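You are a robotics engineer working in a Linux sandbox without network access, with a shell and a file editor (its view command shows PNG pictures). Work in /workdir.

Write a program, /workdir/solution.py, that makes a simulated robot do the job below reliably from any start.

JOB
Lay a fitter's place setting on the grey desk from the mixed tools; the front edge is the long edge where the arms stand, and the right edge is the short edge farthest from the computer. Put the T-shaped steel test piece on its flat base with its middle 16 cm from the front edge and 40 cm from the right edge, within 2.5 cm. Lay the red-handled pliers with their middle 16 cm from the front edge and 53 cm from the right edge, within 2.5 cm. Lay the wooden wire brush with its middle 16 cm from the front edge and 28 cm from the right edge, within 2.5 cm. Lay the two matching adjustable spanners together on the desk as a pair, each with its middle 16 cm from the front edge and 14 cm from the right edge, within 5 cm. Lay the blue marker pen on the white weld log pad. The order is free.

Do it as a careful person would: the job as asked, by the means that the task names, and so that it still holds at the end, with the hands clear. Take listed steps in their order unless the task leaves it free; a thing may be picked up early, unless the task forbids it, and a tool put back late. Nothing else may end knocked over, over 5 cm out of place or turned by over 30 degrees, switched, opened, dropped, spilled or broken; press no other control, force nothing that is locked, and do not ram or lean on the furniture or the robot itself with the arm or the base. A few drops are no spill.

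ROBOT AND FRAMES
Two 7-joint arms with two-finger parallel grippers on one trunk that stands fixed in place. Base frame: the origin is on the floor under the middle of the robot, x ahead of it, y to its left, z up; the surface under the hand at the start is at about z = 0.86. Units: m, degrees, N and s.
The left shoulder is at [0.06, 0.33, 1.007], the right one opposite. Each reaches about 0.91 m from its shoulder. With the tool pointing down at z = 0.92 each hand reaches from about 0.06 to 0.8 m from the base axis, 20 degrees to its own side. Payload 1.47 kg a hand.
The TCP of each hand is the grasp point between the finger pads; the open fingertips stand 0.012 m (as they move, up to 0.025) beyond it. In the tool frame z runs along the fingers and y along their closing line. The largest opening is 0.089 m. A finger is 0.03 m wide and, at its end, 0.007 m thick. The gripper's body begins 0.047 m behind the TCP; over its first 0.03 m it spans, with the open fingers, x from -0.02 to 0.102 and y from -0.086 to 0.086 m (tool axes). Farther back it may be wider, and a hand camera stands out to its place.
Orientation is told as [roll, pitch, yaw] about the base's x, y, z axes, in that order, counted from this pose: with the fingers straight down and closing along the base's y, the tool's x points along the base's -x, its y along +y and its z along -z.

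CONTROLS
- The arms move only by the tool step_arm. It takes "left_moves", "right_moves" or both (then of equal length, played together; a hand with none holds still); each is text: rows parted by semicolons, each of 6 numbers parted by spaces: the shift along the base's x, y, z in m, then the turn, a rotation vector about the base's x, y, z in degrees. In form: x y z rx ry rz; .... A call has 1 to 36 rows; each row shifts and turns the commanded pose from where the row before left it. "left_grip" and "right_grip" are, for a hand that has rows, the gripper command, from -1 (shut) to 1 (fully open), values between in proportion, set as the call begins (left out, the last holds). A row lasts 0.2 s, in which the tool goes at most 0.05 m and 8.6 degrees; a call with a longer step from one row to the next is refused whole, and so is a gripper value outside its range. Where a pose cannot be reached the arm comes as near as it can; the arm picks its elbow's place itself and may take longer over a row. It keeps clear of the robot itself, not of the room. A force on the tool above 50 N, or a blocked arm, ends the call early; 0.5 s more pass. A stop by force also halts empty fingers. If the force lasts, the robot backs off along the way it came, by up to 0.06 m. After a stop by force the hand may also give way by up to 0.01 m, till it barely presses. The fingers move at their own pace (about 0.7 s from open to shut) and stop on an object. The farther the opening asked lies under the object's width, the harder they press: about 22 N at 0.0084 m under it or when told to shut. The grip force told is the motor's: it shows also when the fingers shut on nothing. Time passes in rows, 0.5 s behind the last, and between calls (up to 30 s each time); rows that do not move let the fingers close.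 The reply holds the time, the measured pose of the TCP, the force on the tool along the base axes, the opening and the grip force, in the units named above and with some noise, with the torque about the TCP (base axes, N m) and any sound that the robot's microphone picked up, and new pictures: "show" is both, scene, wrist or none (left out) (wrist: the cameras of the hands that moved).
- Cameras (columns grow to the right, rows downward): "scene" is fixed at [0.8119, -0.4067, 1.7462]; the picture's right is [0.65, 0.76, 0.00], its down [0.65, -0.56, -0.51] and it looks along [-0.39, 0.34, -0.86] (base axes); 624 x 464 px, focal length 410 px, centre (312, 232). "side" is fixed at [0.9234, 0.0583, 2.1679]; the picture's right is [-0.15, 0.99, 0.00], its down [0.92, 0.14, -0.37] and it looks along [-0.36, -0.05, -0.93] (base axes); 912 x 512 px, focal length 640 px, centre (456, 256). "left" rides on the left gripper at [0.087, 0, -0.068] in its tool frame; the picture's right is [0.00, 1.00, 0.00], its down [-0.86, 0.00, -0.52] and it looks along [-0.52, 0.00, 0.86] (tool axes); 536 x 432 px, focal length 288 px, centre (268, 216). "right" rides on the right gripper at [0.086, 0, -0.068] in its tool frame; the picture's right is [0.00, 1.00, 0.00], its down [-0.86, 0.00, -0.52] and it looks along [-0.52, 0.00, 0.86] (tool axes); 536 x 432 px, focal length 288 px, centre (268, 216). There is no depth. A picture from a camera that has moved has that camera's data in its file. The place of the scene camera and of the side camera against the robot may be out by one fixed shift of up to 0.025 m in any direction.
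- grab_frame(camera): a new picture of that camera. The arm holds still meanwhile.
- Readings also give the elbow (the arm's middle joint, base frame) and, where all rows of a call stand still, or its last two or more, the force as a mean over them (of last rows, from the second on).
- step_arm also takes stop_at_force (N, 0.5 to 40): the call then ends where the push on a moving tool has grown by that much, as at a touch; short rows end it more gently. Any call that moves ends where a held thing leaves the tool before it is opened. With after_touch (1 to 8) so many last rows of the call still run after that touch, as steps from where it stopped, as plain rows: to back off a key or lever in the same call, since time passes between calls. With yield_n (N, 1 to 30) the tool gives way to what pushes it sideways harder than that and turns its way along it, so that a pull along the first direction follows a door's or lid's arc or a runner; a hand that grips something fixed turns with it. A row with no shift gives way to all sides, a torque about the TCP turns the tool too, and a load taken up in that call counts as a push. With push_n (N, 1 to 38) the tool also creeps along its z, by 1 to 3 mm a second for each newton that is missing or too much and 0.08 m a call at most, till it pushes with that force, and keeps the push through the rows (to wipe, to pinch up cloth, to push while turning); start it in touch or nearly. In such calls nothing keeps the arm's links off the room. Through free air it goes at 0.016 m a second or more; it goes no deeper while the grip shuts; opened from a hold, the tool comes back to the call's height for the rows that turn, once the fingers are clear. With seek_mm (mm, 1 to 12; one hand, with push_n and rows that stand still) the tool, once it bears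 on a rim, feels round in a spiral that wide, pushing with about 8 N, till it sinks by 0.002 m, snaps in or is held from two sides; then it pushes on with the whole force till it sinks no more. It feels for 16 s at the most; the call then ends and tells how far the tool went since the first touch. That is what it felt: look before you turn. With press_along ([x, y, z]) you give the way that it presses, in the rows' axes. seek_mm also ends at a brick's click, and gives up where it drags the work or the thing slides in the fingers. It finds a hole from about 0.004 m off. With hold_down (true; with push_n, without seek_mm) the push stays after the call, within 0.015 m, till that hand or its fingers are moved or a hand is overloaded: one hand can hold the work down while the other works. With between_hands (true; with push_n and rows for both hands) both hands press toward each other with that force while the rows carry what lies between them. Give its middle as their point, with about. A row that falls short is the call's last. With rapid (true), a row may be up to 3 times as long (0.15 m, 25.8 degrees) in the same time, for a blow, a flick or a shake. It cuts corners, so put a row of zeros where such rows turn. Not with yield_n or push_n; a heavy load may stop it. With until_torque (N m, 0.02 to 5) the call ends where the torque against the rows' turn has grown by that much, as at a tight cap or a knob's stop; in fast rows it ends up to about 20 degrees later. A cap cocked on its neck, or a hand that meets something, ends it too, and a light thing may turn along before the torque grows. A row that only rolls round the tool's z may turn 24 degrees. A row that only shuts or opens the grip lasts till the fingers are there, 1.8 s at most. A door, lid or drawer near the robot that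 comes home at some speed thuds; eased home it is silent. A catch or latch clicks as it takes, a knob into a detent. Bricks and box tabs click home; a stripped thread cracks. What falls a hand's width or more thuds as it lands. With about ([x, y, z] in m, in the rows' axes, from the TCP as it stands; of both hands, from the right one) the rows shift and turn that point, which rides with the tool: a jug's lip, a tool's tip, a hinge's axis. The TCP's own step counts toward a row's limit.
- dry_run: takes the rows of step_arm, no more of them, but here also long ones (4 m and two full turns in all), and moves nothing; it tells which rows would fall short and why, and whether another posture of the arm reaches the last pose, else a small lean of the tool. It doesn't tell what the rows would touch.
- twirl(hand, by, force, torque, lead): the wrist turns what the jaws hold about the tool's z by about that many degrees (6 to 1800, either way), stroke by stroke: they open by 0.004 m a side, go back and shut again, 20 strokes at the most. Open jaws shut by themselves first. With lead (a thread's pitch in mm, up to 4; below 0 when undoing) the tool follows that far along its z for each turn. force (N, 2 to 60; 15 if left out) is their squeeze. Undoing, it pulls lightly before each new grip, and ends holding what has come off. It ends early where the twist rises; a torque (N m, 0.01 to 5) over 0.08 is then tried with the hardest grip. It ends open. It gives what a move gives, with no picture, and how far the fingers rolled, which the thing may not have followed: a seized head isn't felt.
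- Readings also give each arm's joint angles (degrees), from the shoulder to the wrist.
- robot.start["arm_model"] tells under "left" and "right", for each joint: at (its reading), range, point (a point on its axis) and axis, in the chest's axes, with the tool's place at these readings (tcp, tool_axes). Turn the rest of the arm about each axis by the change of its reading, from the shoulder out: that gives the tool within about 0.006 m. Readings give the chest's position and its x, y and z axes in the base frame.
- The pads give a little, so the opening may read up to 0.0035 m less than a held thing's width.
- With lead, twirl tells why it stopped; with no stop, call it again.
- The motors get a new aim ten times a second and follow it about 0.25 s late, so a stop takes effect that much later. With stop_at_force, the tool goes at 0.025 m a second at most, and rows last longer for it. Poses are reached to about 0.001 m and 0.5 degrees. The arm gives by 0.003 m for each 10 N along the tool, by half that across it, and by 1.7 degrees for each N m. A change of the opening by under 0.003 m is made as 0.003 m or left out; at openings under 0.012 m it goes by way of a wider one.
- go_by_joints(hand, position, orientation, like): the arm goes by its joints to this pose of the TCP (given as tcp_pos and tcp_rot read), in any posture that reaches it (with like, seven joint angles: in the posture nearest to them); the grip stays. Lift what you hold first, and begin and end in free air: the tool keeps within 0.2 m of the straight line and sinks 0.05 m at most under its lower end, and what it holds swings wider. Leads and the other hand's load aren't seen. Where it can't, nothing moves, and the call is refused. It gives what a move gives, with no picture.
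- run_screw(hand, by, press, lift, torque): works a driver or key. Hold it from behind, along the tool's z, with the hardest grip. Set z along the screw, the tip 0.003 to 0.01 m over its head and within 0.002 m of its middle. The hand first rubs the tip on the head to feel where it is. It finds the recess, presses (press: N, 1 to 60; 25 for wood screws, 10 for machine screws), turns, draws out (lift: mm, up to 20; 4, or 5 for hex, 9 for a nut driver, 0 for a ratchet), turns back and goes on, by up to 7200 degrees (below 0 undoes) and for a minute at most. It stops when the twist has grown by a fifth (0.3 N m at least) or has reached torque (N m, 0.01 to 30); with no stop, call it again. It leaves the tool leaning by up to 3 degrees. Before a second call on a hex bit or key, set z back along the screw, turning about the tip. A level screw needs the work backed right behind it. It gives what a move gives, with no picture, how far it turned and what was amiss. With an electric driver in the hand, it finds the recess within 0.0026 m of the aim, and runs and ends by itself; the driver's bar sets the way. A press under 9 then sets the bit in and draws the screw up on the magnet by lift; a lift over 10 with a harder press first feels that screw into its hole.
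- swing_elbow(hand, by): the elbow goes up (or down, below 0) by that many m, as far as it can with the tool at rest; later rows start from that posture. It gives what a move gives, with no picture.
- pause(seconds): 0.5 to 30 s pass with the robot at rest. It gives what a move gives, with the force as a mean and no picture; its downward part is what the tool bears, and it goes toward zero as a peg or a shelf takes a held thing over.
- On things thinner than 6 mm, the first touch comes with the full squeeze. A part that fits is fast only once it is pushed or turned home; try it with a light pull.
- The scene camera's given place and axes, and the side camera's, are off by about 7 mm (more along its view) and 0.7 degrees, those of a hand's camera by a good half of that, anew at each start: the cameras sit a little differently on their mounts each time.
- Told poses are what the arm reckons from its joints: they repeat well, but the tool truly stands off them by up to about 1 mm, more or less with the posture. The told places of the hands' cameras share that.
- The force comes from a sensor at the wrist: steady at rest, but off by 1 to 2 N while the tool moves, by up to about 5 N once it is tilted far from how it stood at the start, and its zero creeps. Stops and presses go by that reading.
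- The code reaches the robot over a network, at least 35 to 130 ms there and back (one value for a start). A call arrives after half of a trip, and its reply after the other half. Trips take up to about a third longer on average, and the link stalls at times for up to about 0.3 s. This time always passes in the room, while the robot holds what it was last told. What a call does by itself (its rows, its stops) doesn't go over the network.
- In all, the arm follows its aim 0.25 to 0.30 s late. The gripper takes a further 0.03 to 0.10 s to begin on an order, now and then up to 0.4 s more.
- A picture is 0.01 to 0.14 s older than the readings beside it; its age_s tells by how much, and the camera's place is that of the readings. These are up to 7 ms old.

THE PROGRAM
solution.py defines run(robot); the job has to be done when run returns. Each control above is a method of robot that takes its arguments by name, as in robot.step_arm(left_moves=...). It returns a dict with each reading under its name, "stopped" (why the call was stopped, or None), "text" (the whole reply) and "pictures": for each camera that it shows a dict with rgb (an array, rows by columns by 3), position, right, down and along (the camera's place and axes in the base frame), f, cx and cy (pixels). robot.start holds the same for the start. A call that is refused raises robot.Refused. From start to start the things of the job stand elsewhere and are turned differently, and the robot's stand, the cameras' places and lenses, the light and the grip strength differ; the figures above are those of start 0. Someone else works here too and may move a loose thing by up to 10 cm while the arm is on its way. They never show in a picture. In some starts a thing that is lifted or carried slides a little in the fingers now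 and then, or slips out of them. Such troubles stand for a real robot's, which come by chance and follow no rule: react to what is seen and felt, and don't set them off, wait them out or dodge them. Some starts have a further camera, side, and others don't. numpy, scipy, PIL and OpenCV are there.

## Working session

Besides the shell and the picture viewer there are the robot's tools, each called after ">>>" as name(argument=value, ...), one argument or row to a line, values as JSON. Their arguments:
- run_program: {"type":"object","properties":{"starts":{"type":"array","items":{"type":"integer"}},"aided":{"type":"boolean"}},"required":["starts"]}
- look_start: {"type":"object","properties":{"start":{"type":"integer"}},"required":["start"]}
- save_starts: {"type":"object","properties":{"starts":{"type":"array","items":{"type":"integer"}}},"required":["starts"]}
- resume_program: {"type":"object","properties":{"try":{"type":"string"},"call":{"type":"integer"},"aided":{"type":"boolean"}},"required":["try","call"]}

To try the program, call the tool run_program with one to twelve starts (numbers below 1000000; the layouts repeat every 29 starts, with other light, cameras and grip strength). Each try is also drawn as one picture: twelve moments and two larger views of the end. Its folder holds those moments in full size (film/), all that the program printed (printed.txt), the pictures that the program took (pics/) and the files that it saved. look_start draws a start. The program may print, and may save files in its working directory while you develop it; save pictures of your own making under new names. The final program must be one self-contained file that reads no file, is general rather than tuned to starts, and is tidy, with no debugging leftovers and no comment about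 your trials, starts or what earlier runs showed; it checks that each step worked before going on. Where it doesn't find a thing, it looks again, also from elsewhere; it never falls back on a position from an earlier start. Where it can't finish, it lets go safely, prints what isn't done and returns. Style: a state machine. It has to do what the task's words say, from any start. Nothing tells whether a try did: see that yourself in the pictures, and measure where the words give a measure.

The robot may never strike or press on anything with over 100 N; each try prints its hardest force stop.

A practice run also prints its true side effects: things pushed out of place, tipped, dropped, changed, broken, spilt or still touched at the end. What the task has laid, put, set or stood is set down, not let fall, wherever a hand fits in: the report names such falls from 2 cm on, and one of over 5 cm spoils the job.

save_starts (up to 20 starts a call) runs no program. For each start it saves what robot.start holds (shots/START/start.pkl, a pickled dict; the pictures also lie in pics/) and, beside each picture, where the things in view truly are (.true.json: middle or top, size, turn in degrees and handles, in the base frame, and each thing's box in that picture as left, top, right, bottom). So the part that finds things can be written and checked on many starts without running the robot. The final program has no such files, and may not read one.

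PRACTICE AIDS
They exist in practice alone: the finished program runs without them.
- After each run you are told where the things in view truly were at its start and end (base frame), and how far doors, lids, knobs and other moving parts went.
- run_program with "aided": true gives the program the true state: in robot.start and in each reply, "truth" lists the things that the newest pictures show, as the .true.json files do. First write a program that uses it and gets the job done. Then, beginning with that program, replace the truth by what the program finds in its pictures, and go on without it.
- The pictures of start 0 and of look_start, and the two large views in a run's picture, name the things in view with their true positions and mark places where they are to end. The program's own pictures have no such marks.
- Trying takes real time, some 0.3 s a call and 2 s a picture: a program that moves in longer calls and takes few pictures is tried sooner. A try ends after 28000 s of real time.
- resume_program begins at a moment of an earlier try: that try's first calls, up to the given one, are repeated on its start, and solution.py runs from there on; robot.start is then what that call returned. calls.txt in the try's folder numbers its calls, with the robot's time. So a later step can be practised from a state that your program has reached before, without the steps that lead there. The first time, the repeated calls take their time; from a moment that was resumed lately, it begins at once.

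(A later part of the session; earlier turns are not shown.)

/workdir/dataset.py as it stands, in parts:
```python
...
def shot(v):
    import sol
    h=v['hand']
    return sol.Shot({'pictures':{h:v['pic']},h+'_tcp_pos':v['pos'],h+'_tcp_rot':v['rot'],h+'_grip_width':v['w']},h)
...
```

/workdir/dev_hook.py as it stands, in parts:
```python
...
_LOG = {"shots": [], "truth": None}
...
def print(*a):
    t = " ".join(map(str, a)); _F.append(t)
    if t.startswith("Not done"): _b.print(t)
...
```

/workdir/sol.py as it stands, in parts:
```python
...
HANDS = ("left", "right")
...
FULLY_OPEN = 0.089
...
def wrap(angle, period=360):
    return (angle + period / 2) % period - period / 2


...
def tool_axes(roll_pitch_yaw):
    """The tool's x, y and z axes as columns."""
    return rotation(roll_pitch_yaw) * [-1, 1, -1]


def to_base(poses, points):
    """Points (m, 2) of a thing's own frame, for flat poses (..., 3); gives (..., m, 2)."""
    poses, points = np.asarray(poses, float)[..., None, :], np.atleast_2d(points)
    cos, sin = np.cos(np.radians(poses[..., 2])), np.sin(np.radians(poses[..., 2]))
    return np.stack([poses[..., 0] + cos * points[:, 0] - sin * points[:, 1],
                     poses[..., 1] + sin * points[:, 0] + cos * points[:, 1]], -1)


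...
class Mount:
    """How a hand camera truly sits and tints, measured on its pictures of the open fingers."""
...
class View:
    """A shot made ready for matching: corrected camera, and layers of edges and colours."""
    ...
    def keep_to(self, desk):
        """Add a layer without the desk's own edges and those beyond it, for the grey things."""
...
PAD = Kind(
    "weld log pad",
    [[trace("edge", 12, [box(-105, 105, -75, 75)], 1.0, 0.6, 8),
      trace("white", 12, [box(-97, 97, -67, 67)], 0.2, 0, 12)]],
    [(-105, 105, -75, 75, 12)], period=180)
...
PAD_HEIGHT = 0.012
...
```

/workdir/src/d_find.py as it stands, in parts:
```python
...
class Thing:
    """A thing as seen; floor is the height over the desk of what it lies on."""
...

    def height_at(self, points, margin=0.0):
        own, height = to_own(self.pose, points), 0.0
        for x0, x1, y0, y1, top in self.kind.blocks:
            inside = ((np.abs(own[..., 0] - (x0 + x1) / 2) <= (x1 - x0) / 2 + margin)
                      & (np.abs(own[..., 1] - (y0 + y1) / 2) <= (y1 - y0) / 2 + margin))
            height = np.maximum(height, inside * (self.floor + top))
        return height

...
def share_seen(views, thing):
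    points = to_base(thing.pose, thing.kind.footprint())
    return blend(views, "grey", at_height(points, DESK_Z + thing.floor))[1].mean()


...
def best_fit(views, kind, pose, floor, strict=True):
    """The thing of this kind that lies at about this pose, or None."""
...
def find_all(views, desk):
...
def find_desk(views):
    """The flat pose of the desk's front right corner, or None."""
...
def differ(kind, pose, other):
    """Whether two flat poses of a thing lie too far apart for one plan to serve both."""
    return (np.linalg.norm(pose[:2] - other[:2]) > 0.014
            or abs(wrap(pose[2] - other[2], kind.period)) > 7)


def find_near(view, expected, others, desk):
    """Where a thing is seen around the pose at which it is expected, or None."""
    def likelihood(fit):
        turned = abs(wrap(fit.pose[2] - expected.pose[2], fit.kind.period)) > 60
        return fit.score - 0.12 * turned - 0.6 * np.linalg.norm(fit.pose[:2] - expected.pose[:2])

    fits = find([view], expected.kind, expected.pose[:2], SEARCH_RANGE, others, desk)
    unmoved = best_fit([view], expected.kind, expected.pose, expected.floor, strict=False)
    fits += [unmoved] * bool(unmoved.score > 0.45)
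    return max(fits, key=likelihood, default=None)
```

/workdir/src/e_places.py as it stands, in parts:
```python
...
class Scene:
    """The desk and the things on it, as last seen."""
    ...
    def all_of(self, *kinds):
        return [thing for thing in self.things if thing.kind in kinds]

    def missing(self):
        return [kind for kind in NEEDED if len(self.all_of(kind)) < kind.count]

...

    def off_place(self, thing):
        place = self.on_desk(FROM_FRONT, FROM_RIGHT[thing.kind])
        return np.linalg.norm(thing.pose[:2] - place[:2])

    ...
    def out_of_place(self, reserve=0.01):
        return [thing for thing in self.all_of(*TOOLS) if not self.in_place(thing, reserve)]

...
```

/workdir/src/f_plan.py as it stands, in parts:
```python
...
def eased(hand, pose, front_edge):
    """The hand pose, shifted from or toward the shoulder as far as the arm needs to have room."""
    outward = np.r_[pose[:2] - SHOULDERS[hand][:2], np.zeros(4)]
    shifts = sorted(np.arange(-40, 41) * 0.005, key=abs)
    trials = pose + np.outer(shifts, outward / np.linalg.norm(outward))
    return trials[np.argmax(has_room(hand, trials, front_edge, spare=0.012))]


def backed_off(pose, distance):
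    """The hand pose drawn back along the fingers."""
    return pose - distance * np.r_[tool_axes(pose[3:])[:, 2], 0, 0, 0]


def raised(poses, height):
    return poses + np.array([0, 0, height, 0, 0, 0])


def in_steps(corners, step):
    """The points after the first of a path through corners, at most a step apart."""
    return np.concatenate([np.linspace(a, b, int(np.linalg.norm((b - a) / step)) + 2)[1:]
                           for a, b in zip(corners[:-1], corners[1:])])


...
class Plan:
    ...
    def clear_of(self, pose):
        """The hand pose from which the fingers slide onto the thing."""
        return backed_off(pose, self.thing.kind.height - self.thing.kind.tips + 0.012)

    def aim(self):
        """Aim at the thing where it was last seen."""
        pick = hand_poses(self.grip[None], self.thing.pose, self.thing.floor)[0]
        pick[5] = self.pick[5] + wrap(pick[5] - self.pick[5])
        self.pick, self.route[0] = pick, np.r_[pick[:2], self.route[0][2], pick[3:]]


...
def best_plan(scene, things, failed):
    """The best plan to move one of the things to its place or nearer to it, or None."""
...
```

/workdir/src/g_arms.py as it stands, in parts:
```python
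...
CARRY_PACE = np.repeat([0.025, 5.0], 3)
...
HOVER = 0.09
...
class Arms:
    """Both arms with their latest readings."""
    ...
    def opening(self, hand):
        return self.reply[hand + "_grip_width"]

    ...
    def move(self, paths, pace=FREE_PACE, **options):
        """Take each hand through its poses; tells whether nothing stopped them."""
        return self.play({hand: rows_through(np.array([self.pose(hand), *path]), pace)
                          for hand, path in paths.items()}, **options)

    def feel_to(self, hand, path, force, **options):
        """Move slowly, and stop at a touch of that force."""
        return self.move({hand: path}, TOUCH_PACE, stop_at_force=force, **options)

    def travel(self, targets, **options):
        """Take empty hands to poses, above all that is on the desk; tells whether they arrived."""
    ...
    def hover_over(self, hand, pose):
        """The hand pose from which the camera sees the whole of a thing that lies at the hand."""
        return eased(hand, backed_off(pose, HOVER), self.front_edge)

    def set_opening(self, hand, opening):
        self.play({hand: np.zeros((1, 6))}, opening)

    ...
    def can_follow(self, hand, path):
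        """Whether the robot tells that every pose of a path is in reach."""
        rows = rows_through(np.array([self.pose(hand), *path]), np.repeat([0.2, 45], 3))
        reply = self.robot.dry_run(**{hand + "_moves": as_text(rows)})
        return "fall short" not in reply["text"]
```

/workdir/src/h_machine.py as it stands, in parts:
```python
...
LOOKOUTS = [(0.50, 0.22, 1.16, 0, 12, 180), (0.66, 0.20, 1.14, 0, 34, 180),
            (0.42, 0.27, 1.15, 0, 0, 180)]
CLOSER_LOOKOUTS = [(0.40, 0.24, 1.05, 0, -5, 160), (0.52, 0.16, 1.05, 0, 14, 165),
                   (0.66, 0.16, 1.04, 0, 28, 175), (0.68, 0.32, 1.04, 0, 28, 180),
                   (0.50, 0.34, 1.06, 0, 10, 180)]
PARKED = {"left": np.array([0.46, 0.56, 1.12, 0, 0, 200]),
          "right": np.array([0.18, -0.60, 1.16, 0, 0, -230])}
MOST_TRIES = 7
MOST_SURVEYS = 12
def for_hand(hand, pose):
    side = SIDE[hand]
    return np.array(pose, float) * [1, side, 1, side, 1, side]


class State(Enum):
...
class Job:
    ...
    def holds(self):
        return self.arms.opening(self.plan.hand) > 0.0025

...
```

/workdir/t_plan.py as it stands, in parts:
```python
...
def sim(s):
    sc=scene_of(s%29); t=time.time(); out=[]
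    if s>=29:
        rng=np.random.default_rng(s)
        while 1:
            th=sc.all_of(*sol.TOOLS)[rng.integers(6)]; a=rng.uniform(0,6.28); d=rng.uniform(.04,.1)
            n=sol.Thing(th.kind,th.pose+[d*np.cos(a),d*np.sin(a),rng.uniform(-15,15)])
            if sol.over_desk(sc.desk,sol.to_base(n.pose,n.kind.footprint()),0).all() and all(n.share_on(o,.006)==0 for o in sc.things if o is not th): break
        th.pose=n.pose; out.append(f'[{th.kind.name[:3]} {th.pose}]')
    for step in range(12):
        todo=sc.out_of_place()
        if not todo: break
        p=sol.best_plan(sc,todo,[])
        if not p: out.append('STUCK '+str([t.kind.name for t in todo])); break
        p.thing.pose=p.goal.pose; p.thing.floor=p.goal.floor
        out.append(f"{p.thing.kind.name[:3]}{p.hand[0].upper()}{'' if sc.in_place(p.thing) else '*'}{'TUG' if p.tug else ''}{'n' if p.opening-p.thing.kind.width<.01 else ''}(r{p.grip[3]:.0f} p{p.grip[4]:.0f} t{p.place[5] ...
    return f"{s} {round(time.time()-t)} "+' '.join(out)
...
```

```bash
cd /workdir; cat src/g_arms.py src/h_machine.py; cat dev_hook.py brief.py
```

```text
# ---------------------------------------------------------------------------------------------
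# Moving the arms

# The longest step of a row, as a hand pose.
FREE_PACE = np.repeat([0.045, 6.5], 3)
CARRY_PACE = np.repeat([0.025, 5.0], 3)
TOUCH_PACE = np.repeat([0.005, 2.0], 3)
MOST_ROWS = 36
TRAVEL_Z = DESK_Z + 0.115
HOVER = 0.09


def rows_through(poses, pace):
    """The rows of step_arm for a path through hand poses."""
    path = np.r_[poses[:1], in_steps(poses, pace)]
    turns = Rotation.from_euler("xyz", path[:, 3:], degrees=True)
    return np.c_[np.diff(path[:, :3], axis=0), (turns[1:] * turns[:-1].inv()).as_rotvec(degrees=True)]


def as_text(rows):
    return "; ".join(" ".join(f"{value:.5f}" for value in row) for row in rows)


class Arms:
    """Both arms with their latest readings."""

    def __init__(self, robot):
        self.robot, self.reply = robot, robot.start
        self.front_edge = 0.3

    def pose(self, hand):
        pose = np.r_[self.reply[hand + "_tcp_pos"], self.reply[hand + "_tcp_rot"]]
        return unwound(hand, pose, SIDE[hand] * self.reply[hand + "_joint angles"][6])

    def opening(self, hand):
        return self.reply[hand + "_grip_width"]

    def is_at(self, hand, pose, within=0.005):
        off = self.pose(hand) - pose
        return np.linalg.norm(off[:3]) < within and np.abs(wrap(off[3:])).max() < 4

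    def play(self, rows, opening=None, **options):
        """Play each hand's rows together; tells whether they ran to their end."""
        count = max(map(len, rows.values()))
        rows = {hand: np.pad(own, ((0, count - len(own)), (0, 0))) for hand, own in rows.items()}
        if opening is not None:
            options.update({hand + "_grip": 2 * opening / FULLY_OPEN - 1 for hand in rows})
        for first in range(0, count, MOST_ROWS):
            moves = {hand + "_moves": as_text(own[first:first + MOST_ROWS])
                     for hand, own in rows.items()}
            self.reply = self.robot.step_arm(**moves, **options)
            if self.reply["stopped"]:
                return False
        return True

    def move(self, paths, pace=FREE_PACE, **options):
        """Take each hand through its poses; tells whether nothing stopped them."""
        return self.play({hand: rows_through(np.array([self.pose(hand), *path]), pace)
                          for hand, path in paths.items()}, **options)

    def feel_to(self, hand, path, force, **options):
        """Move slowly, and stop at a touch of that force."""
        return self.move({hand: path}, TOUCH_PACE, stop_at_force=force, **options)

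    def travel(self, targets, **options):
        """Take empty hands to poses, above all that is on the desk; tells whether they arrived."""
        paths = {}
        for hand, target in targets.items():
            start = self.pose(hand)
            ends = [raised(pose, max(0.0, TRAVEL_Z - pose[2])) for pose in (start, target)]
            way = in_steps(np.array([start, *ends]), 0.9 * FREE_PACE)
            paths[hand] = [eased(hand, pose, self.front_edge) for pose in way] + [target]
        self.move(paths, **options)
        return all(self.is_at(hand, target, 0.01) for hand, target in targets.items())

    def hover_over(self, hand, pose):
        """The hand pose from which the camera sees the whole of a thing that lies at the hand."""
        return eased(hand, backed_off(pose, HOVER), self.front_edge)

    def set_opening(self, hand, opening):
        self.play({hand: np.zeros((1, 6))}, opening)

    def shots(self, hands):
        self.play({hand: np.zeros((1, 6)) for hand in hands}, show="wrist")
        return [Shot(self.reply, hand) for hand in hands]

    def can_follow(self, hand, path):
        """Whether the robot tells that every pose of a path is in reach."""
        rows = rows_through(np.array([self.pose(hand), *path]), np.repeat([0.2, 45], 3))
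        reply = self.robot.dry_run(**{hand + "_moves": as_text(rows)})
        return "fall short" not in reply["text"]


# ---------------------------------------------------------------------------------------------
# The state machine

# Poses of the left hand to look from; the right hand takes their mirror images.
LOOKOUTS = [(0.50, 0.22, 1.16, 0, 12, 180), (0.66, 0.20, 1.14, 0, 34, 180),
            (0.42, 0.27, 1.15, 0, 0, 180)]
CLOSER_LOOKOUTS = [(0.40, 0.24, 1.05, 0, -5, 160), (0.52, 0.16, 1.05, 0, 14, 165),
                   (0.66, 0.16, 1.04, 0, 28, 175), (0.68, 0.32, 1.04, 0, 28, 180),
                   (0.50, 0.34, 1.06, 0, 10, 180)]
PARKED = {"left": np.array([0.46, 0.56, 1.12, 0, 0, 200]),
          "right": np.array([0.18, -0.60, 1.16, 0, 0, -230])}
MOST_TRIES = 7
MOST_SURVEYS = 12


def for_hand(hand, pose):
    side = SIDE[hand]
    return np.array(pose, float) * [1, side, 1, side, 1, side]


class State(Enum):
    SURVEY = auto()
    CHOOSE = auto()
    APPROACH = auto()
    REACH = auto()
    GRASP = auto()
    CARRY = auto()
    CARRY_BACK = auto()
    SET_DOWN = auto()
    LET_GO = auto()
    CHECK = auto()
    FINISH = auto()
    END = auto()


class Job:
    """Each state is a method that does one step, checks it and names the next state."""

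    def __init__(self, robot):
        self.arms = Arms(robot)
        self.mounts = {}
        self.scene = None
        self.plan = None
        self.failed = []
        self.tries = Counter()
        self.surveys = 0
        self.just_surveyed = False
        self.left_at = None

    def run(self):
        state = State.SURVEY
        while state is not State.END:
            state = self.step(state)

    def step(self, state):
        return getattr(self, state.name.lower())()

    def fail(self, state):
        """Note that the plan did not work, so that another grip is chosen next."""
        self.failed.append(self.plan)
        return state

    # Looking

    def tour(self, lookouts):
        """Pictures of both hand cameras from each lookout."""
        shots = []
        for lookout in lookouts:
            self.arms.travel({hand: for_hand(hand, lookout) for hand in HANDS}, opening=FULLY_OPEN)
            shots += self.arms.shots(HANDS)
        return shots

    def look(self):
        """A view from the working hand."""
        hand = self.plan.hand
        view = View(self.arms.shots([hand])[0], self.mounts[hand])
        view.keep_to(self.scene.desk)
        return view

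    def find_again(self, thing, view, near):
        """Look for a thing around a place and note where it is; tells whether it was found."""
        others = [other for other in self.scene.things if other is not thing]
        found = find([view], thing.kind, near[:2], SEARCH_RANGE, others, self.scene.desk)
        if found:
            thing.pose, thing.floor, thing.score = found[0].pose, found[0].floor, found[0].score
        return bool(found)

    # States

    def survey(self):
        """Find the desk and all that is on it; look closer if something is missing."""
        self.surveys += 1
        views = []
        for lookouts in (LOOKOUTS, CLOSER_LOOKOUTS):
            shots = self.tour(lookouts)
            for hand in set(HANDS) - set(self.mounts):
                self.mounts[hand] = Mount([shot for shot in shots if shot.hand == hand])
            views += [View(shot, self.mounts[shot.hand]) for shot in shots]
            desk = self.scene.desk if self.scene else find_desk(views)
            if desk is not None:
                for view in views:
                    view.keep_to(desk)
                self.scene, self.arms.front_edge = Scene(desk, find_all(views, desk)), desk[0]
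                if not self.scene.missing():
                    break
        self.just_surveyed = True
        return State.CHOOSE if self.scene else State.FINISH

    def choose(self):
        """Plan the next move, or see that none is left."""
        things = [thing for thing in self.scene.out_of_place()
                  if self.tries[thing.kind] < MOST_TRIES * thing.kind.count]
        self.plan = best_plan(self.scene, things, self.failed)
        if self.plan:
            return State.APPROACH
        if self.just_surveyed or self.surveys >= MOST_SURVEYS:
            return State.FINISH
        return State.SURVEY

    def approach(self):
        """Go over the thing, the other hand out of the way, and see that it still lies there."""
        plan, thing, arms = self.plan, self.plan.thing, self.arms
        self.just_surveyed = False
        self.tries[thing.kind] += 1
        for hand in HANDS:
            if hand != plan.hand and not arms.is_at(hand, PARKED[hand], 0.02):
                arms.travel({hand: PARKED[hand]})
        if not arms.travel({plan.hand: arms.hover_over(plan.hand, plan.pick)}, opening=FULLY_OPEN):
            return self.fail(State.CHOOSE)
        before = thing.pose
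        if not self.find_again(thing, self.look(), before):
            return State.SURVEY
        if differ(thing.kind, before, thing.pose):
            return State.CHOOSE
        plan.aim()
        if not arms.can_follow(plan.hand, [plan.pick, *plan.route, plan.place]):
            return self.fail(State.CHOOSE)
        return State.REACH

    def reach(self):
        """Slide the fingers down beside the thing, and see that it lies between them."""
        plan, thing, arms = self.plan, self.plan.thing, self.arms
        arms.feel_to(plan.hand, [plan.clear_of(plan.pick), plan.pick], 4, opening=plan.opening)
        if not arms.is_at(plan.hand, plan.pick):
            return self.fail(State.LET_GO)
        seen = best_fit([self.look()], thing.kind, thing.pose, thing.floor)
        print("   close look", seen and (seen.pose - thing.pose, seen.score))
        return State.GRASP

    def grasp(self):
        """Close the fingers and see from their opening that they hold the thing."""
        hand, width = self.plan.hand, self.plan.thing.kind.width
        self.arms.set_opening(hand, 0.0)
        if self.holds() and abs(self.arms.opening(hand) - width) < 0.008:
            return State.CARRY
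        return self.fail(State.LET_GO)

    def holds(self):
        return self.arms.opening(self.plan.hand) > 0.0025

    def carry(self):
        """Take the thing along the route, low over the desk."""
        plan, arms = self.plan, self.arms
        arms.move({plan.hand: plan.route}, CARRY_PACE)
        if not self.holds():
            return State.LET_GO
        return State.SET_DOWN if arms.is_at(plan.hand, plan.route[-1], 0.01) else State.CARRY_BACK

    def carry_back(self):
        """The way is barred: take the thing back to where it lay."""
        plan = self.plan
        way = in_steps(np.array(plan.route[::-1]), CARRY_PACE)
        nearest = np.argmin(np.linalg.norm((way - self.arms.pose(plan.hand)) / CARRY_PACE, axis=1))
        self.arms.move({plan.hand: way[nearest:]}, 1.5 * CARRY_PACE)
        pose = self.arms.pose(plan.hand)
        plan.place = raised(pose, plan.pick[2] - pose[2])
        return self.fail(State.SET_DOWN)

    def set_down(self):
        """Lower the thing until what is under it bears it."""
        plan, arms = self.plan, self.arms
        for force in (8, 12):
            arms.feel_to(plan.hand, [raised(plan.place, -0.002)], force)
            if arms.pose(plan.hand)[2] < plan.place[2] + 0.004:
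                break
        return State.LET_GO

    def let_go(self):
        """Open the fingers and draw back."""
        plan, arms = self.plan, self.arms
        arms.set_opening(plan.hand, plan.opening)
        self.left_at = arms.pose(plan.hand)
        path = [plan.clear_of(self.left_at), arms.hover_over(plan.hand, self.left_at)]
        arms.move({plan.hand: path}, CARRY_PACE)
        arms.set_opening(plan.hand, FULLY_OPEN)
        return State.CHECK

    def check(self):
        """See where the thing has come to lie."""
        found = self.find_again(self.plan.thing, self.look(), self.left_at)
        return State.CHOOSE if found else State.SURVEY

    def finish(self):
        """Take the hands clear and tell what is not done."""
        self.arms.travel({hand: for_hand(hand, LOOKOUTS[-1]) for hand in HANDS})
        if not self.scene:
            print("Not done: the desk was not found.")
            return State.END
        for kind in self.scene.missing():
            print(f"Not done: the {kind.name} was not found.")
        for thing in self.scene.out_of_place(reserve=0.0):
            print(f"Not done: the {thing.kind.name} is not at its place.")
        return State.END


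def run(robot):
    Job(robot).run()


# ======================= DEV ONLY =======================
import pickle as _pk, time as _time
np.set_printoptions(precision=3, suppress=True, linewidth=220)
_LOG = {"shots": [], "truth": None}
import builtins as _b
_F = []
def print(*a):
    t = " ".join(map(str, a)); _F.append(t)
    if t.startswith("Not done"): _b.print(t)
def _tr(reply):
    t = reply.get("truth")
    if t is None: return []
    if isinstance(t, dict): t = t.get("things", t)
    return t
class _Spy:
    def __init__(s, robot): s.r = robot; s.start = robot.start; s.Refused = robot.Refused; s.known = {}; s.n = 0
    def __getattr__(s, name):
        f = getattr(s.r, name)
        def g(**k):
            r = f(**k); s.n += 1
            if name == "dry_run":
                if "fall short" in r["text"]: print("   dry:", r["text"][:300])
                return r
            hs = [h for h in HANDS if h + "_moves" in k] or HANDS
            if len(hs) == 1 or r["stopped"]:
              for h in hs:
                print(f"   #{s.n} t{r.get('clock',0):.0f} {h[0]} n{k.get(h+'_moves','').count(';')+1} g{k.get(h+'_grip',9):.2f}", r[h + "_tcp_pos"], r[h + "_tcp_rot"], "F", r[h + "_force"], "M", r[h+"_moment"], "w", r[h + "_grip_width"], r[h + "_gripper_force"], "J7", r[h + "_joint angles"][6], "E", r[h + "_elbow"][0], (r["stopped"] or "")[:160])
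            if r.get("pictures"):
                keep = {kk: v for kk, v in r.items() if kk not in ("pictures", "text")}
                keep["pictures"] = {c: {kk: (np.asarray(v, np.uint8) if kk == "rgb" else v) for kk, v in p.items()} for c, p in r["pictures"].items()}
                keep["state"] = _LOG.get("state"); keep["thing"] = _LOG.get("thing"); keep["n"] = s.n
                _LOG["shots"].append(keep)
                if "truth" in r: _LOG["truth"] = _tr(r)
            return r
        return g
def _err(thing):
    best = None
    for t in _LOG["truth"] or []:
        if t["name"] == thing.kind.name.replace("plain ", ""):
            c = np.array(t["centre"][:2])
            if t["name"] == "pliers": c = to_base(np.r_[c, t["yaw"]], [0, .008])[0]
            e = np.r_[(thing.pose[:2] - c) * 1000, wrap(thing.pose[2] - t["yaw"], thing.kind.period)]
            if best is None or np.hypot(*e[:2]) < np.hypot(*best[0][:2]): best = (e, t)
    return "" if best is None else f"err {best[0].round(0)} z{best[1]['centre'][2]} tilt{best[1].get('tilt')}"
_step = Job.step
def _logged(self, state):
    _LOG["state"] = state.name
    t = _time.process_time()
    _LOG["thing"] = self.plan and (self.plan.thing.kind.name, self.plan.thing.pose.copy(), self.plan.thing.floor, self.scene.desk)
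    nxt = _step(self, state)
    extra = ""
    p = self.plan
    if state is State.SURVEY and self.scene:
        extra = f"desk {self.scene.desk}" + "".join(f"\n      {t.kind.name} {t.pose} s{t.score:.2f} fl{t.floor} {_err(t)}" for t in self.scene.things)
    elif state is State.CHOOSE and p:
        extra = f"PLAN {p.thing.kind.name} {p.hand} grip {p.grip} from {p.thing.pose} to {p.goal.pose} cost {p.cost:.2f} lift {(p.route[1][2]-p.grip[2]-DESK_Z)*1000:.0f} turn {p.place[5]-p.pick[5]:.0f}"
    elif state.name in ("APPROACH", "CHECK", "GRASP", "REACH") and p:
        extra = f"{p.thing.kind.name} {p.thing.pose} s{p.thing.score:.2f} {_err(p.thing)}"
        if state.name == "CHECK": extra += f" offgoal {((p.thing.pose-p.goal.pose)[:2]*1000).round(0)} {wrap(p.thing.pose[2]-p.goal.pose[2]):.0f}"
    print(f"{state.name} -> {nxt.name} cpu{_time.process_time()-t:.1f} {extra}")
    return nxt
Job.step = _logged
_run = run
def run(robot):
    try: _run(_Spy(robot))
    finally:
        _pk.dump(_LOG["shots"], open("shots.pkl", "wb")); open("log.txt", "w").write("\n".join(_F))
import sys,re,glob
NORMAL={'SURVEY -> CHOOSE','CHOOSE -> APPROACH','APPROACH -> REACH','REACH -> GRASP','GRASP -> CARRY','CARRY -> SET_DOWN','SET_DOWN -> LET_GO','LET_GO -> CHECK','CHECK -> CHOOSE','CHOOSE -> SURVEY','CHOOSE -> FINISH','FINISH -> END','CARRY -> CARRY'}
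for d in sorted(glob.glob(f'runs/{sys.argv[1]}_start*'),key=lambda d:int(d.split('start')[1])):
    if len(sys.argv)>2 and d.split('start')[1] not in sys.argv[2:]: continue
    L=open(d+'/log.txt').read().split('\n'); print('==',d); plan=''; minE=9; front=None; seq=[]
    for i,l in enumerate(L):
        m=re.match(r'(\w+ -> \w+)',l)
        if 'desk [' in l: front=float(l.split('desk [')[1].split()[0])
        if 'PLAN' in l:
            plan=l.split('PLAN ')[1]; seq.append(plan[:3]+('L' if ' left ' in plan else 'R'))
        e=re.match(r'   #\d+ t\d+ l .* E (\S+)',l)
        if e: minE=min(minE,float(e.group(1)))
        if m and m.group(1) not in NORMAL: print('  !',re.sub(r' +',' ',l)[:150],'|',re.sub(r' +',' ',plan)[:60])
        elif l.startswith('   #') and re.search(r'stopped',l): print('  s',re.sub(r' +',' ',re.sub(r'M \[.*?\]|J7 \S+','',l))[:230])
        elif l.startswith('   dry') or l.startswith('Not done') or l.startswith('   !'): print('  ',l[:200])
        elif m and m.group(1)=='CHECK -> CHOOSE':
            o=[float(v) for v in re.search(r'offgoal \[(.*?)\]',l).group(1).split()]; a=float(l.split()[-1])
            if max(map(abs,o))>9 or abs(a)>5: print('  c',re.sub(r' +',' ',l)[22:])
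        if 'err [' in l:
            o=[float(v) for v in re.search(r'err \[(.*?)\]',l).group(1).split()]
            if (max(map(abs,o[:2]))>8 or abs(o[2])>4) and not l.startswith(('GRASP','REACH')): print('  e',re.sub(r' +',' ',l)[:130])
    print('  ',' '.join(seq),'| elbow room %.3f'%(minE-(front-.37)))
```

```bash
cd /workdir; python3 - <<'EOF'
import re
p='src/h_machine.py'; s=open(p).read()
s=s[:s.index('class State(Enum):')]+'''class State(Enum):
    SURVEY = auto()
    CHOOSE = auto()
    APPROACH = auto()
    REACH = auto()
    TUG = auto()
    GRASP = auto()
    CARRY = auto()
    CARRY_BACK = auto()
    SET_DOWN = auto()
    LET_GO = auto()
    CHECK = auto()
    GIVE_UP = auto()
    FINISH = auto()
    END = auto()


class Job:
    """Each state is a method that does one step, checks it and names the next state."""

    def __init__(self, robot):
        self.arms = Arms(robot)
        self.mounts = {}
        self.scene = None
        self.plan = None
        self.failed = []
        self.tries = Counter()
        self.surveys = 0
        self.just_surveyed = False
        self.barred = False
        self.doubted = None
        self.left_at = None

    def run(self):
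        state = State.SURVEY
        while state is not State.END:
            try:
                state = self.step(state)
            except self.arms.robot.Refused as refusal:
                print(f"Not done: the robot refused a move in {state.name}: {refusal}")
                state = {State.GIVE_UP: State.FINISH, State.FINISH: State.END}.get(state, State.GIVE_UP)

    def step(self, state):
        return getattr(self, state.name.lower())()

    def fail(self, state):
        """Note that the plan did not work, so that another grip is chosen next."""
        self.failed.append(self.plan)
        return state

    # Looking

    def tour(self, lookouts):
        """Pictures of both hand cameras from each lookout."""
        shots = []
        for lookout in lookouts:
            self.arms.travel({hand: for_hand(hand, lookout) for hand in HANDS}, opening=FULLY_OPEN)
            shots += self.arms.shots(HANDS)
        return shots

    def look(self):
        """A view from the working hand."""
        hand = self.plan.hand
        view = View(self.arms.shots([hand])[0], self.mounts[hand])
        view.keep_to(self.scene.desk)
        return view

    def sight(self, view, thing, pose):
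        """The thing as the view shows it around a pose, or None."""
        others = [other for other in self.scene.things if other is not thing]
        expected = Thing(thing.kind, pose, floor=self.scene.floor_at(pose, thing.kind))
        return find_near(view, expected, others, self.scene.desk)

    def neighbour_moved(self, view):
        """Whether another thing that should be in full view is no longer where it was."""
        return any(other is not self.plan.thing and share_seen([view], other) > 0.85
                   and not still_there(view, other) for other in self.scene.things)

    # States

    def survey(self):
        """Find the desk and all that is on it; look closer if something is missing."""
        self.surveys += 1
        views = []
        for lookouts in (LOOKOUTS, CLOSER_LOOKOUTS):
            shots = self.tour(lookouts)
            for hand in set(HANDS) - set(self.mounts):
                self.mounts[hand] = Mount([shot for shot in shots if shot.hand == hand])
            views += [View(shot, self.mounts[shot.hand]) for shot in shots]
            desk = self.scene.desk if self.scene else find_desk(views)
            if desk is not None:
                for view in views:
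                    view.keep_to(desk)
                self.scene, self.arms.front_edge = Scene(desk, find_all(views, desk)), desk[0]
                if not self.scene.missing():
                    break
        self.just_surveyed = True
        return State.CHOOSE if self.scene else State.FINISH

    def choose(self):
        """Plan the next move, or see that none is left."""
        things = [thing for thing in self.scene.out_of_place()
                  if self.tries[thing.kind] < MOST_TRIES * thing.kind.count]
        self.plan, self.barred = best_plan(self.scene, things, self.failed), False
        if self.plan:
            return State.APPROACH
        if self.just_surveyed or self.surveys >= MOST_SURVEYS:
            return State.FINISH
        return State.SURVEY

    def approach(self):
        """Go over the thing, the other hand out of the way, and see that all lies as it did."""
        plan, thing, arms = self.plan, self.plan.thing, self.arms
        fresh, self.just_surveyed = self.just_surveyed, False
        self.tries[thing.kind] += 1
        for hand in HANDS:
            if hand != plan.hand and not arms.is_at(hand, PARKED[hand], 0.02):
                arms.travel({hand: PARKED[hand]})
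        if not arms.travel({plan.hand: arms.hover_over(plan.hand, plan.pick)}, opening=FULLY_OPEN):
            return self.fail(State.CHOOSE)
        view = self.look()
        seen = self.sight(view, thing, thing.pose)
        if not seen or (not fresh and self.neighbour_moved(view)):
            return State.SURVEY
        moved = differ(thing.kind, thing.pose, seen.pose)
        thing.update(seen)
        if moved:
            return State.CHOOSE
        plan.aim()
        if not arms.can_follow(plan.hand, [plan.pick, *plan.route, plan.place]):
            return self.fail(State.CHOOSE)
        return State.REACH

    def reach(self):
        """Slide the fingers down beside the thing, and see that it still lies there.

        A close view shows little of it: a doubt is settled from above, and not raised twice."""
        plan, thing, arms = self.plan, self.plan.thing, self.arms
        arms.feel_to(plan.hand, [plan.clear_of(plan.pick), plan.pick], 4, opening=plan.opening)
        if not arms.is_at(plan.hand, plan.pick):
            return self.fail(State.LET_GO)
        if plan.tug:
            return State.TUG
        if self.doubted is None or differ(thing.kind, thing.pose, self.doubted):
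            seen = self.sight(self.look(), thing, thing.pose)
            if seen and differ(thing.kind, thing.pose, seen.pose):
                self.doubted = thing.pose
                return State.LET_GO
        return State.GRASP

    def tug(self):
        """Draw the thing nearer with the sides of the fingers."""
        plan, arms = self.plan, self.arms
        arms.feel_to(plan.hand, [plan.place], 12)
        return State.LET_GO if arms.is_at(plan.hand, plan.place) else self.fail(State.LET_GO)

    def grasp(self):
        """Close the fingers and see from their opening that they hold the thing."""
        hand, width = self.plan.hand, self.plan.thing.kind.width
        self.arms.set_opening(hand, 0.0)
        if self.arms.holds(hand) and abs(self.arms.opening(hand) - width) < 0.008:
            return State.CARRY
        return self.fail(State.LET_GO)

    def carry(self):
        """Take the thing along the route, low over the desk."""
        plan, arms = self.plan, self.arms
        arms.move({plan.hand: plan.route}, CARRY_PACE)
        if not arms.holds(plan.hand):
            return State.LET_GO
        return State.SET_DOWN if arms.is_at(plan.hand, plan.route[-1], 0.01) else State.CARRY_BACK

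    def carry_back(self):
        """The way or the place is barred: take the thing back to where it lay."""
        plan, self.barred = self.plan, True
        way = in_steps(np.array(plan.route[::-1]), CARRY_PACE)
        nearest = np.argmin(np.linalg.norm((way - self.arms.pose(plan.hand)) / CARRY_PACE, axis=1))
        self.arms.move({plan.hand: way[nearest:]}, 1.5 * CARRY_PACE)
        pose = self.arms.pose(plan.hand)
        plan.place = raised(pose, plan.pick[2] - pose[2])
        return self.fail(State.SET_DOWN)

    def set_down(self):
        """Lower the thing until it is borne; if that comes much too early, something lies there."""
        plan, arms = self.plan, self.arms
        for force in (8, 12):
            arms.feel_to(plan.hand, [raised(plan.place, -0.001)], force)
            too_high = arms.pose(plan.hand)[2] - plan.place[2]
            if too_high < 0.004:
                break
        if too_high > 0.007 and arms.holds(plan.hand) and not self.barred:
            return State.CARRY_BACK
        return State.LET_GO

    def let_go(self):
        """Open the fingers and draw back."""
        plan, arms = self.plan, self.arms
        arms.set_opening(plan.hand, plan.opening)
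        self.left_at = arms.pose(plan.hand)
        path = [plan.clear_of(self.left_at), arms.hover_over(plan.hand, self.left_at)]
        arms.move({plan.hand: path}, CARRY_PACE)
        arms.set_opening(plan.hand, FULLY_OPEN)
        return State.CHECK

    def check(self):
        """See where the thing has come to lie."""
        thing = self.plan.thing
        seen = self.sight(self.look(), thing, self.plan.thing_at(self.left_at))
        if not seen or self.barred:
            return State.SURVEY
        thing.update(seen)
        return State.CHOOSE

    def give_up(self):
        """Lower what a hand still holds until it is borne, and let go of it."""
        for hand in filter(self.arms.holds, HANDS):
            self.arms.feel_to(hand, [raised(self.arms.pose(hand), -0.06)], 8)
            self.arms.set_opening(hand, self.plan.opening)
        return State.FINISH

    def finish(self):
        """Tell what is not done, and take the hands clear."""
        if not self.scene:
            print("Not done: the desk was not found.")
        else:
            for kind in self.scene.missing():
                print(f"Not done: the {kind.name} was not found.")
            for thing in self.scene.out_of_place(reserve=0.0):
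                print(f"Not done: the {thing.kind.name} is not at its place.")
        self.arms.travel({hand: for_hand(hand, LOOKOUTS[-1]) for hand in HANDS})
        return State.END


def run(robot):
    Job(robot).run()
'''
open(p,'w').write(s)

p='src/g_arms.py'; s=open(p).read()
s=s.replace('HOVER = 0.09\n','HOVER_BACK, HOVER_ASIDE = 0.10, 0.025\n')
s=s.replace('''        return eased(hand, backed_off(pose, HOVER), self.front_edge)
''','''        toward_camera = np.r_[tool_axes(pose[3:])[:2, 0], np.zeros(4)]
        hover = backed_off(pose, HOVER_BACK) + HOVER_ASIDE * toward_camera
        return eased(hand, hover, self.front_edge)
''')
s=s.replace('''    def is_at(self''','''    def holds(self, hand):
        """Whether the fingers press on something."""
        return self.opening(hand) > 0.0025 and self.reply[hand + "_gripper_force"] > 5

    def is_at(self''')
open(p,'w').write(s)

p='src/f_plan.py'; s=open(p).read()
s=s.replace('''    def aim(self):''','''    def thing_at(self, pose):
        """The flat pose of the thing in this grip, with the hand at a pose."""
        yaw = pose[5] - self.grip[5]
        return np.r_[to_base(np.r_[pose[:2], yaw], -self.grip[:2])[0], yaw]

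    def aim(self):''')
open(p,'w').write(s)

p='src/e_places.py'; s=open(p).read()
s=s.replace('''    def off_place(self''','''    def floor_at(self, pose, kind):
        """The height over the desk of what a thing lies on at a flat pose."""
        pads = self.all_of(PAD) if kind is not PAD else []
        return PAD_HEIGHT * any(pad.height_at(pose[:2]) > 0 for pad in pads)

    def off_place(self''')
open(p,'w').write(s)

p='src/d_find.py'; s=open(p).read()
s=s.replace('''    def height_at(self''','''    def update(self, seen):
        self.pose, self.score, self.floor = seen.pose, seen.score, seen.floor

    def height_at(self''')
s=s.replace('''def find_near(''','''def still_there(view, thing):
    fit = best_fit([view], thing.kind, thing.pose, thing.floor, strict=False)
    return fit.score > 0.3 and not differ(thing.kind, thing.pose, fit.pose)


def find_near(''')
open(p,'w').write(s)

p='dev_hook.py'; s=open(p).read()
s=s.replace('p.route[1][2]','p.route[-1][2]').replace('PLAN {p.thing.kind.name} {p.hand}','PLAN {p.thing.kind.name} {p.hand}{\' TUG\' if p.tug else \'\'}')
s+='''
_still = still_there
def still_there(view, thing):
    fit = best_fit([view], thing.kind, thing.pose, thing.floor, strict=False)
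    ok = _still(view, thing)
    print(("   nb " if ok else "   ! nb ") + f"{thing.kind.name} s{fit.score:.2f} d{((fit.pose-thing.pose)[:2]*1000).round(0)} {fit.pose[2]-thing.pose[2]:.0f} share {share_seen([view], thing):.2f}")
    return ok
_near = find_near
def find_near(view, expected, others, desk):
    f = _near(view, expected, others, desk)
    print("   near " + _LOG["state"] + " " + expected.kind.name + (" None" if f is None else f" s{f.score:.2f} d{((f.pose-expected.pose)[:2]*1000).round(0)} {wrap(f.pose[2]-expected.pose[2]):.0f}"))
    return f
'''
open(p,'w').write(s)
p='brief.py'; s=open(p).read()
s=s.replace("'CARRY -> CARRY'}","'CARRY -> CARRY','REACH -> TUG','TUG -> LET_GO'}")
s=s.replace("elif l.startswith('   #') and re.search(r'stopped',l):","elif l.startswith('   #') and re.search(r'E \\S+ \\S',l) and not any(x.startswith('SET_DOWN -> LET_GO') for x in L[i+1:i+2]):")
s=s.replace("('L' if ' left ' in plan else 'R')","('L' if ' left ' in plan else 'R')+('t' if 'TUG' in plan else '')")
open(p,'w').write(s)
EOF
grep -h -A6 "GRASP ->" runs/008_start1/log.txt | head -30 | cut -c1-260; cat dev.sh; ./dev.sh; python3 -c "import solution"
```

```text
GRASP -> CARRY cpu0.0 pliers [0.599 0.142 0.375] s0.84 err [-0.  0.  0.] z0.868 tilt1
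   #14 t42 l n14 g9.00 [0.3671, 0.0811, 0.9125] [0.0, 0.0, 179.8] F [0.1, -0.1, -1.9] M [0.01, -0.02, 0.0] w 0.0492 21.9 J7 37.8 E 0.056 
CARRY -> SET_DOWN cpu0.0 
   #15 t44 l n7 g9.00 [0.3671, 0.0809, 0.8836] [0.0, -0.1, 179.9] F [-0.1, -0.1, -1.9] M [0.01, -0.05, 0.0] w 0.0492 21.8 J7 38.0 E 0.069 stopped in row 7 (left hand): the force on the tool changed by as much as was asked; the commanded pose now lies on the ro
SET_DOWN -> LET_GO cpu0.0 
   #16 t45 l n1 g0.51 [0.3672, 0.0808, 0.8838] [0.0, -0.1, 179.9] F [0.0, -0.2, 0.2] M [0.02, 0.0, 0.0] w 0.0672 0.1 J7 38.0 E 0.069 
   #17 t47 l n5 g9.00 [0.3669, 0.0809, 0.974] [0.1, 0.0, 179.9] F [0.0, -0.1, 0.2] M [0.0, -0.01, -0.01] w 0.0672 0.1 J7 37.4 E 0.0381 
--
GRASP -> CARRY cpu0.0 adjustable spanner [  0.794  -0.236 192.062] s0.79 err [-2.  2.  1.] z0.868 tilt0
   #27 t72 r n23 g9.00 [0.3447, -0.3417, 0.9157] [0.4, 6.9, 179.9] F [0.3, -0.1, -2.6] M [0.02, 0.04, 0.01] w 0.0252 21.6 J7 14.3 E -0.091 
CARRY -> SET_DOWN cpu0.0 
   #28 t74 r n6 g9.00 [0.3449, -0.3409, 0.8886] [-0.3, 7.0, 179.9] F [-0.2, -0.1, 0.8] M [0.01, 0.03, 0.0] w 0.0252 21.6 J7 13.9 E -0.08 
SET_DOWN -> LET_GO cpu0.0 
   #29 t75 r n1 g-0.10 [0.3448, -0.3409, 0.8868] [-0.3, 7.0, 179.9] F [0.4, 0.1, 0.1] M [0.0, 0.05, 0.0] w 0.0396 0.0 J7 13.9 E -0.0789 
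   #30 t77 r n5 g9.00 [0.334, -0.3411, 0.9771] [-0.3, 7.1, 179.9] F [0.3, -0.1, -0.1] M [0.01, 0.03, 0.01] w 0.0396 0.1 J7 13.7 E -0.116 
--
GRASP -> CARRY cpu0.0 adjustable spanner [  0.748   0.006 190.562] s0.77 err [-1. -0.  1.] z0.868 tilt0
   #40 t101 l n24 g9.00 [0.3442, -0.276, 0.9238] [-0.1, 21.1, 179.8] F [0.2, 0.0, -2.6] M [-0.01, 0.0, 0.0] w 0.024 21.7 J7 78.3 E 0.1201 
CARRY -> SET_DOWN cpu0.0 
   #41 t103 l n8 g9.00 [0.3434, -0.2772, 0.8908] [0.1, 21.0, 179.7] F [-0.4, 0.5, 2.9] M [0.06, 0.01, 0.0] w 0.024 21.5 J7 79.8 E 0.122 
SET_DOWN -> LET_GO cpu0.0 
   #42 t105 l n1 g-0.10 [0.3434, -0.277, 0.891] [-0.1, 21.0, 179.7] F [-0.1, -0.2, 0.2] M [0.02, -0.01, 0.02] w 0.0401 0.1 J7 79.7 E 0.1222 
   #43 t106 l n5 g9.00 [0.3113, -0.2766, 0.9715] [-0.1, 21.0, 179.7] F [0.0, -0.1, 0.1] M [0.01, 0.0, 0.01] w 0.0401 0.0 J7 79.4 E 0.107 
--
GRASP -> CARRY cpu0.0 marker pen [  0.249   0.291 248.875] s0.94 err [ 1. -1. -0.] z0.869 tilt0
   #52 t128 l n29 g9.00 [0.7018, 0.2827, 0.9197] [-8.1, -0.1, -172.1] F [-0.1, -0.2, -0.1] M [0.03, -0.01, 0.0] w 0.0168 22.0 J7 2.8 E 0.281 
CARRY -> SET_DOWN cpu0.0 
   #53 t130 l n5 g9.00 [0.7014, 0.2826, 0.9014] [-8.1, 0.0, -172.0] F [-0.9, 0.2, 3.7] M [0.04, 0.05, 0.01] w 0.0168 22.5 J7 2.8 E 0.2811 
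SET_DOWN -> LET_GO cpu0.0 
   #54 t130 l n1 g-0.19 [0.7016, 0.2828, 0.8997] [-8.0, 0.1, -172.0] F [0.1, 0.4, 2.5] M [-0.02, -0.03, 0.01] w 0.0355 0.0 J7 2.8 E 0.2811 
#!/bin/bash
cd /workdir; ./build.sh; cat sol.py dev_hook.py > solution.py
```

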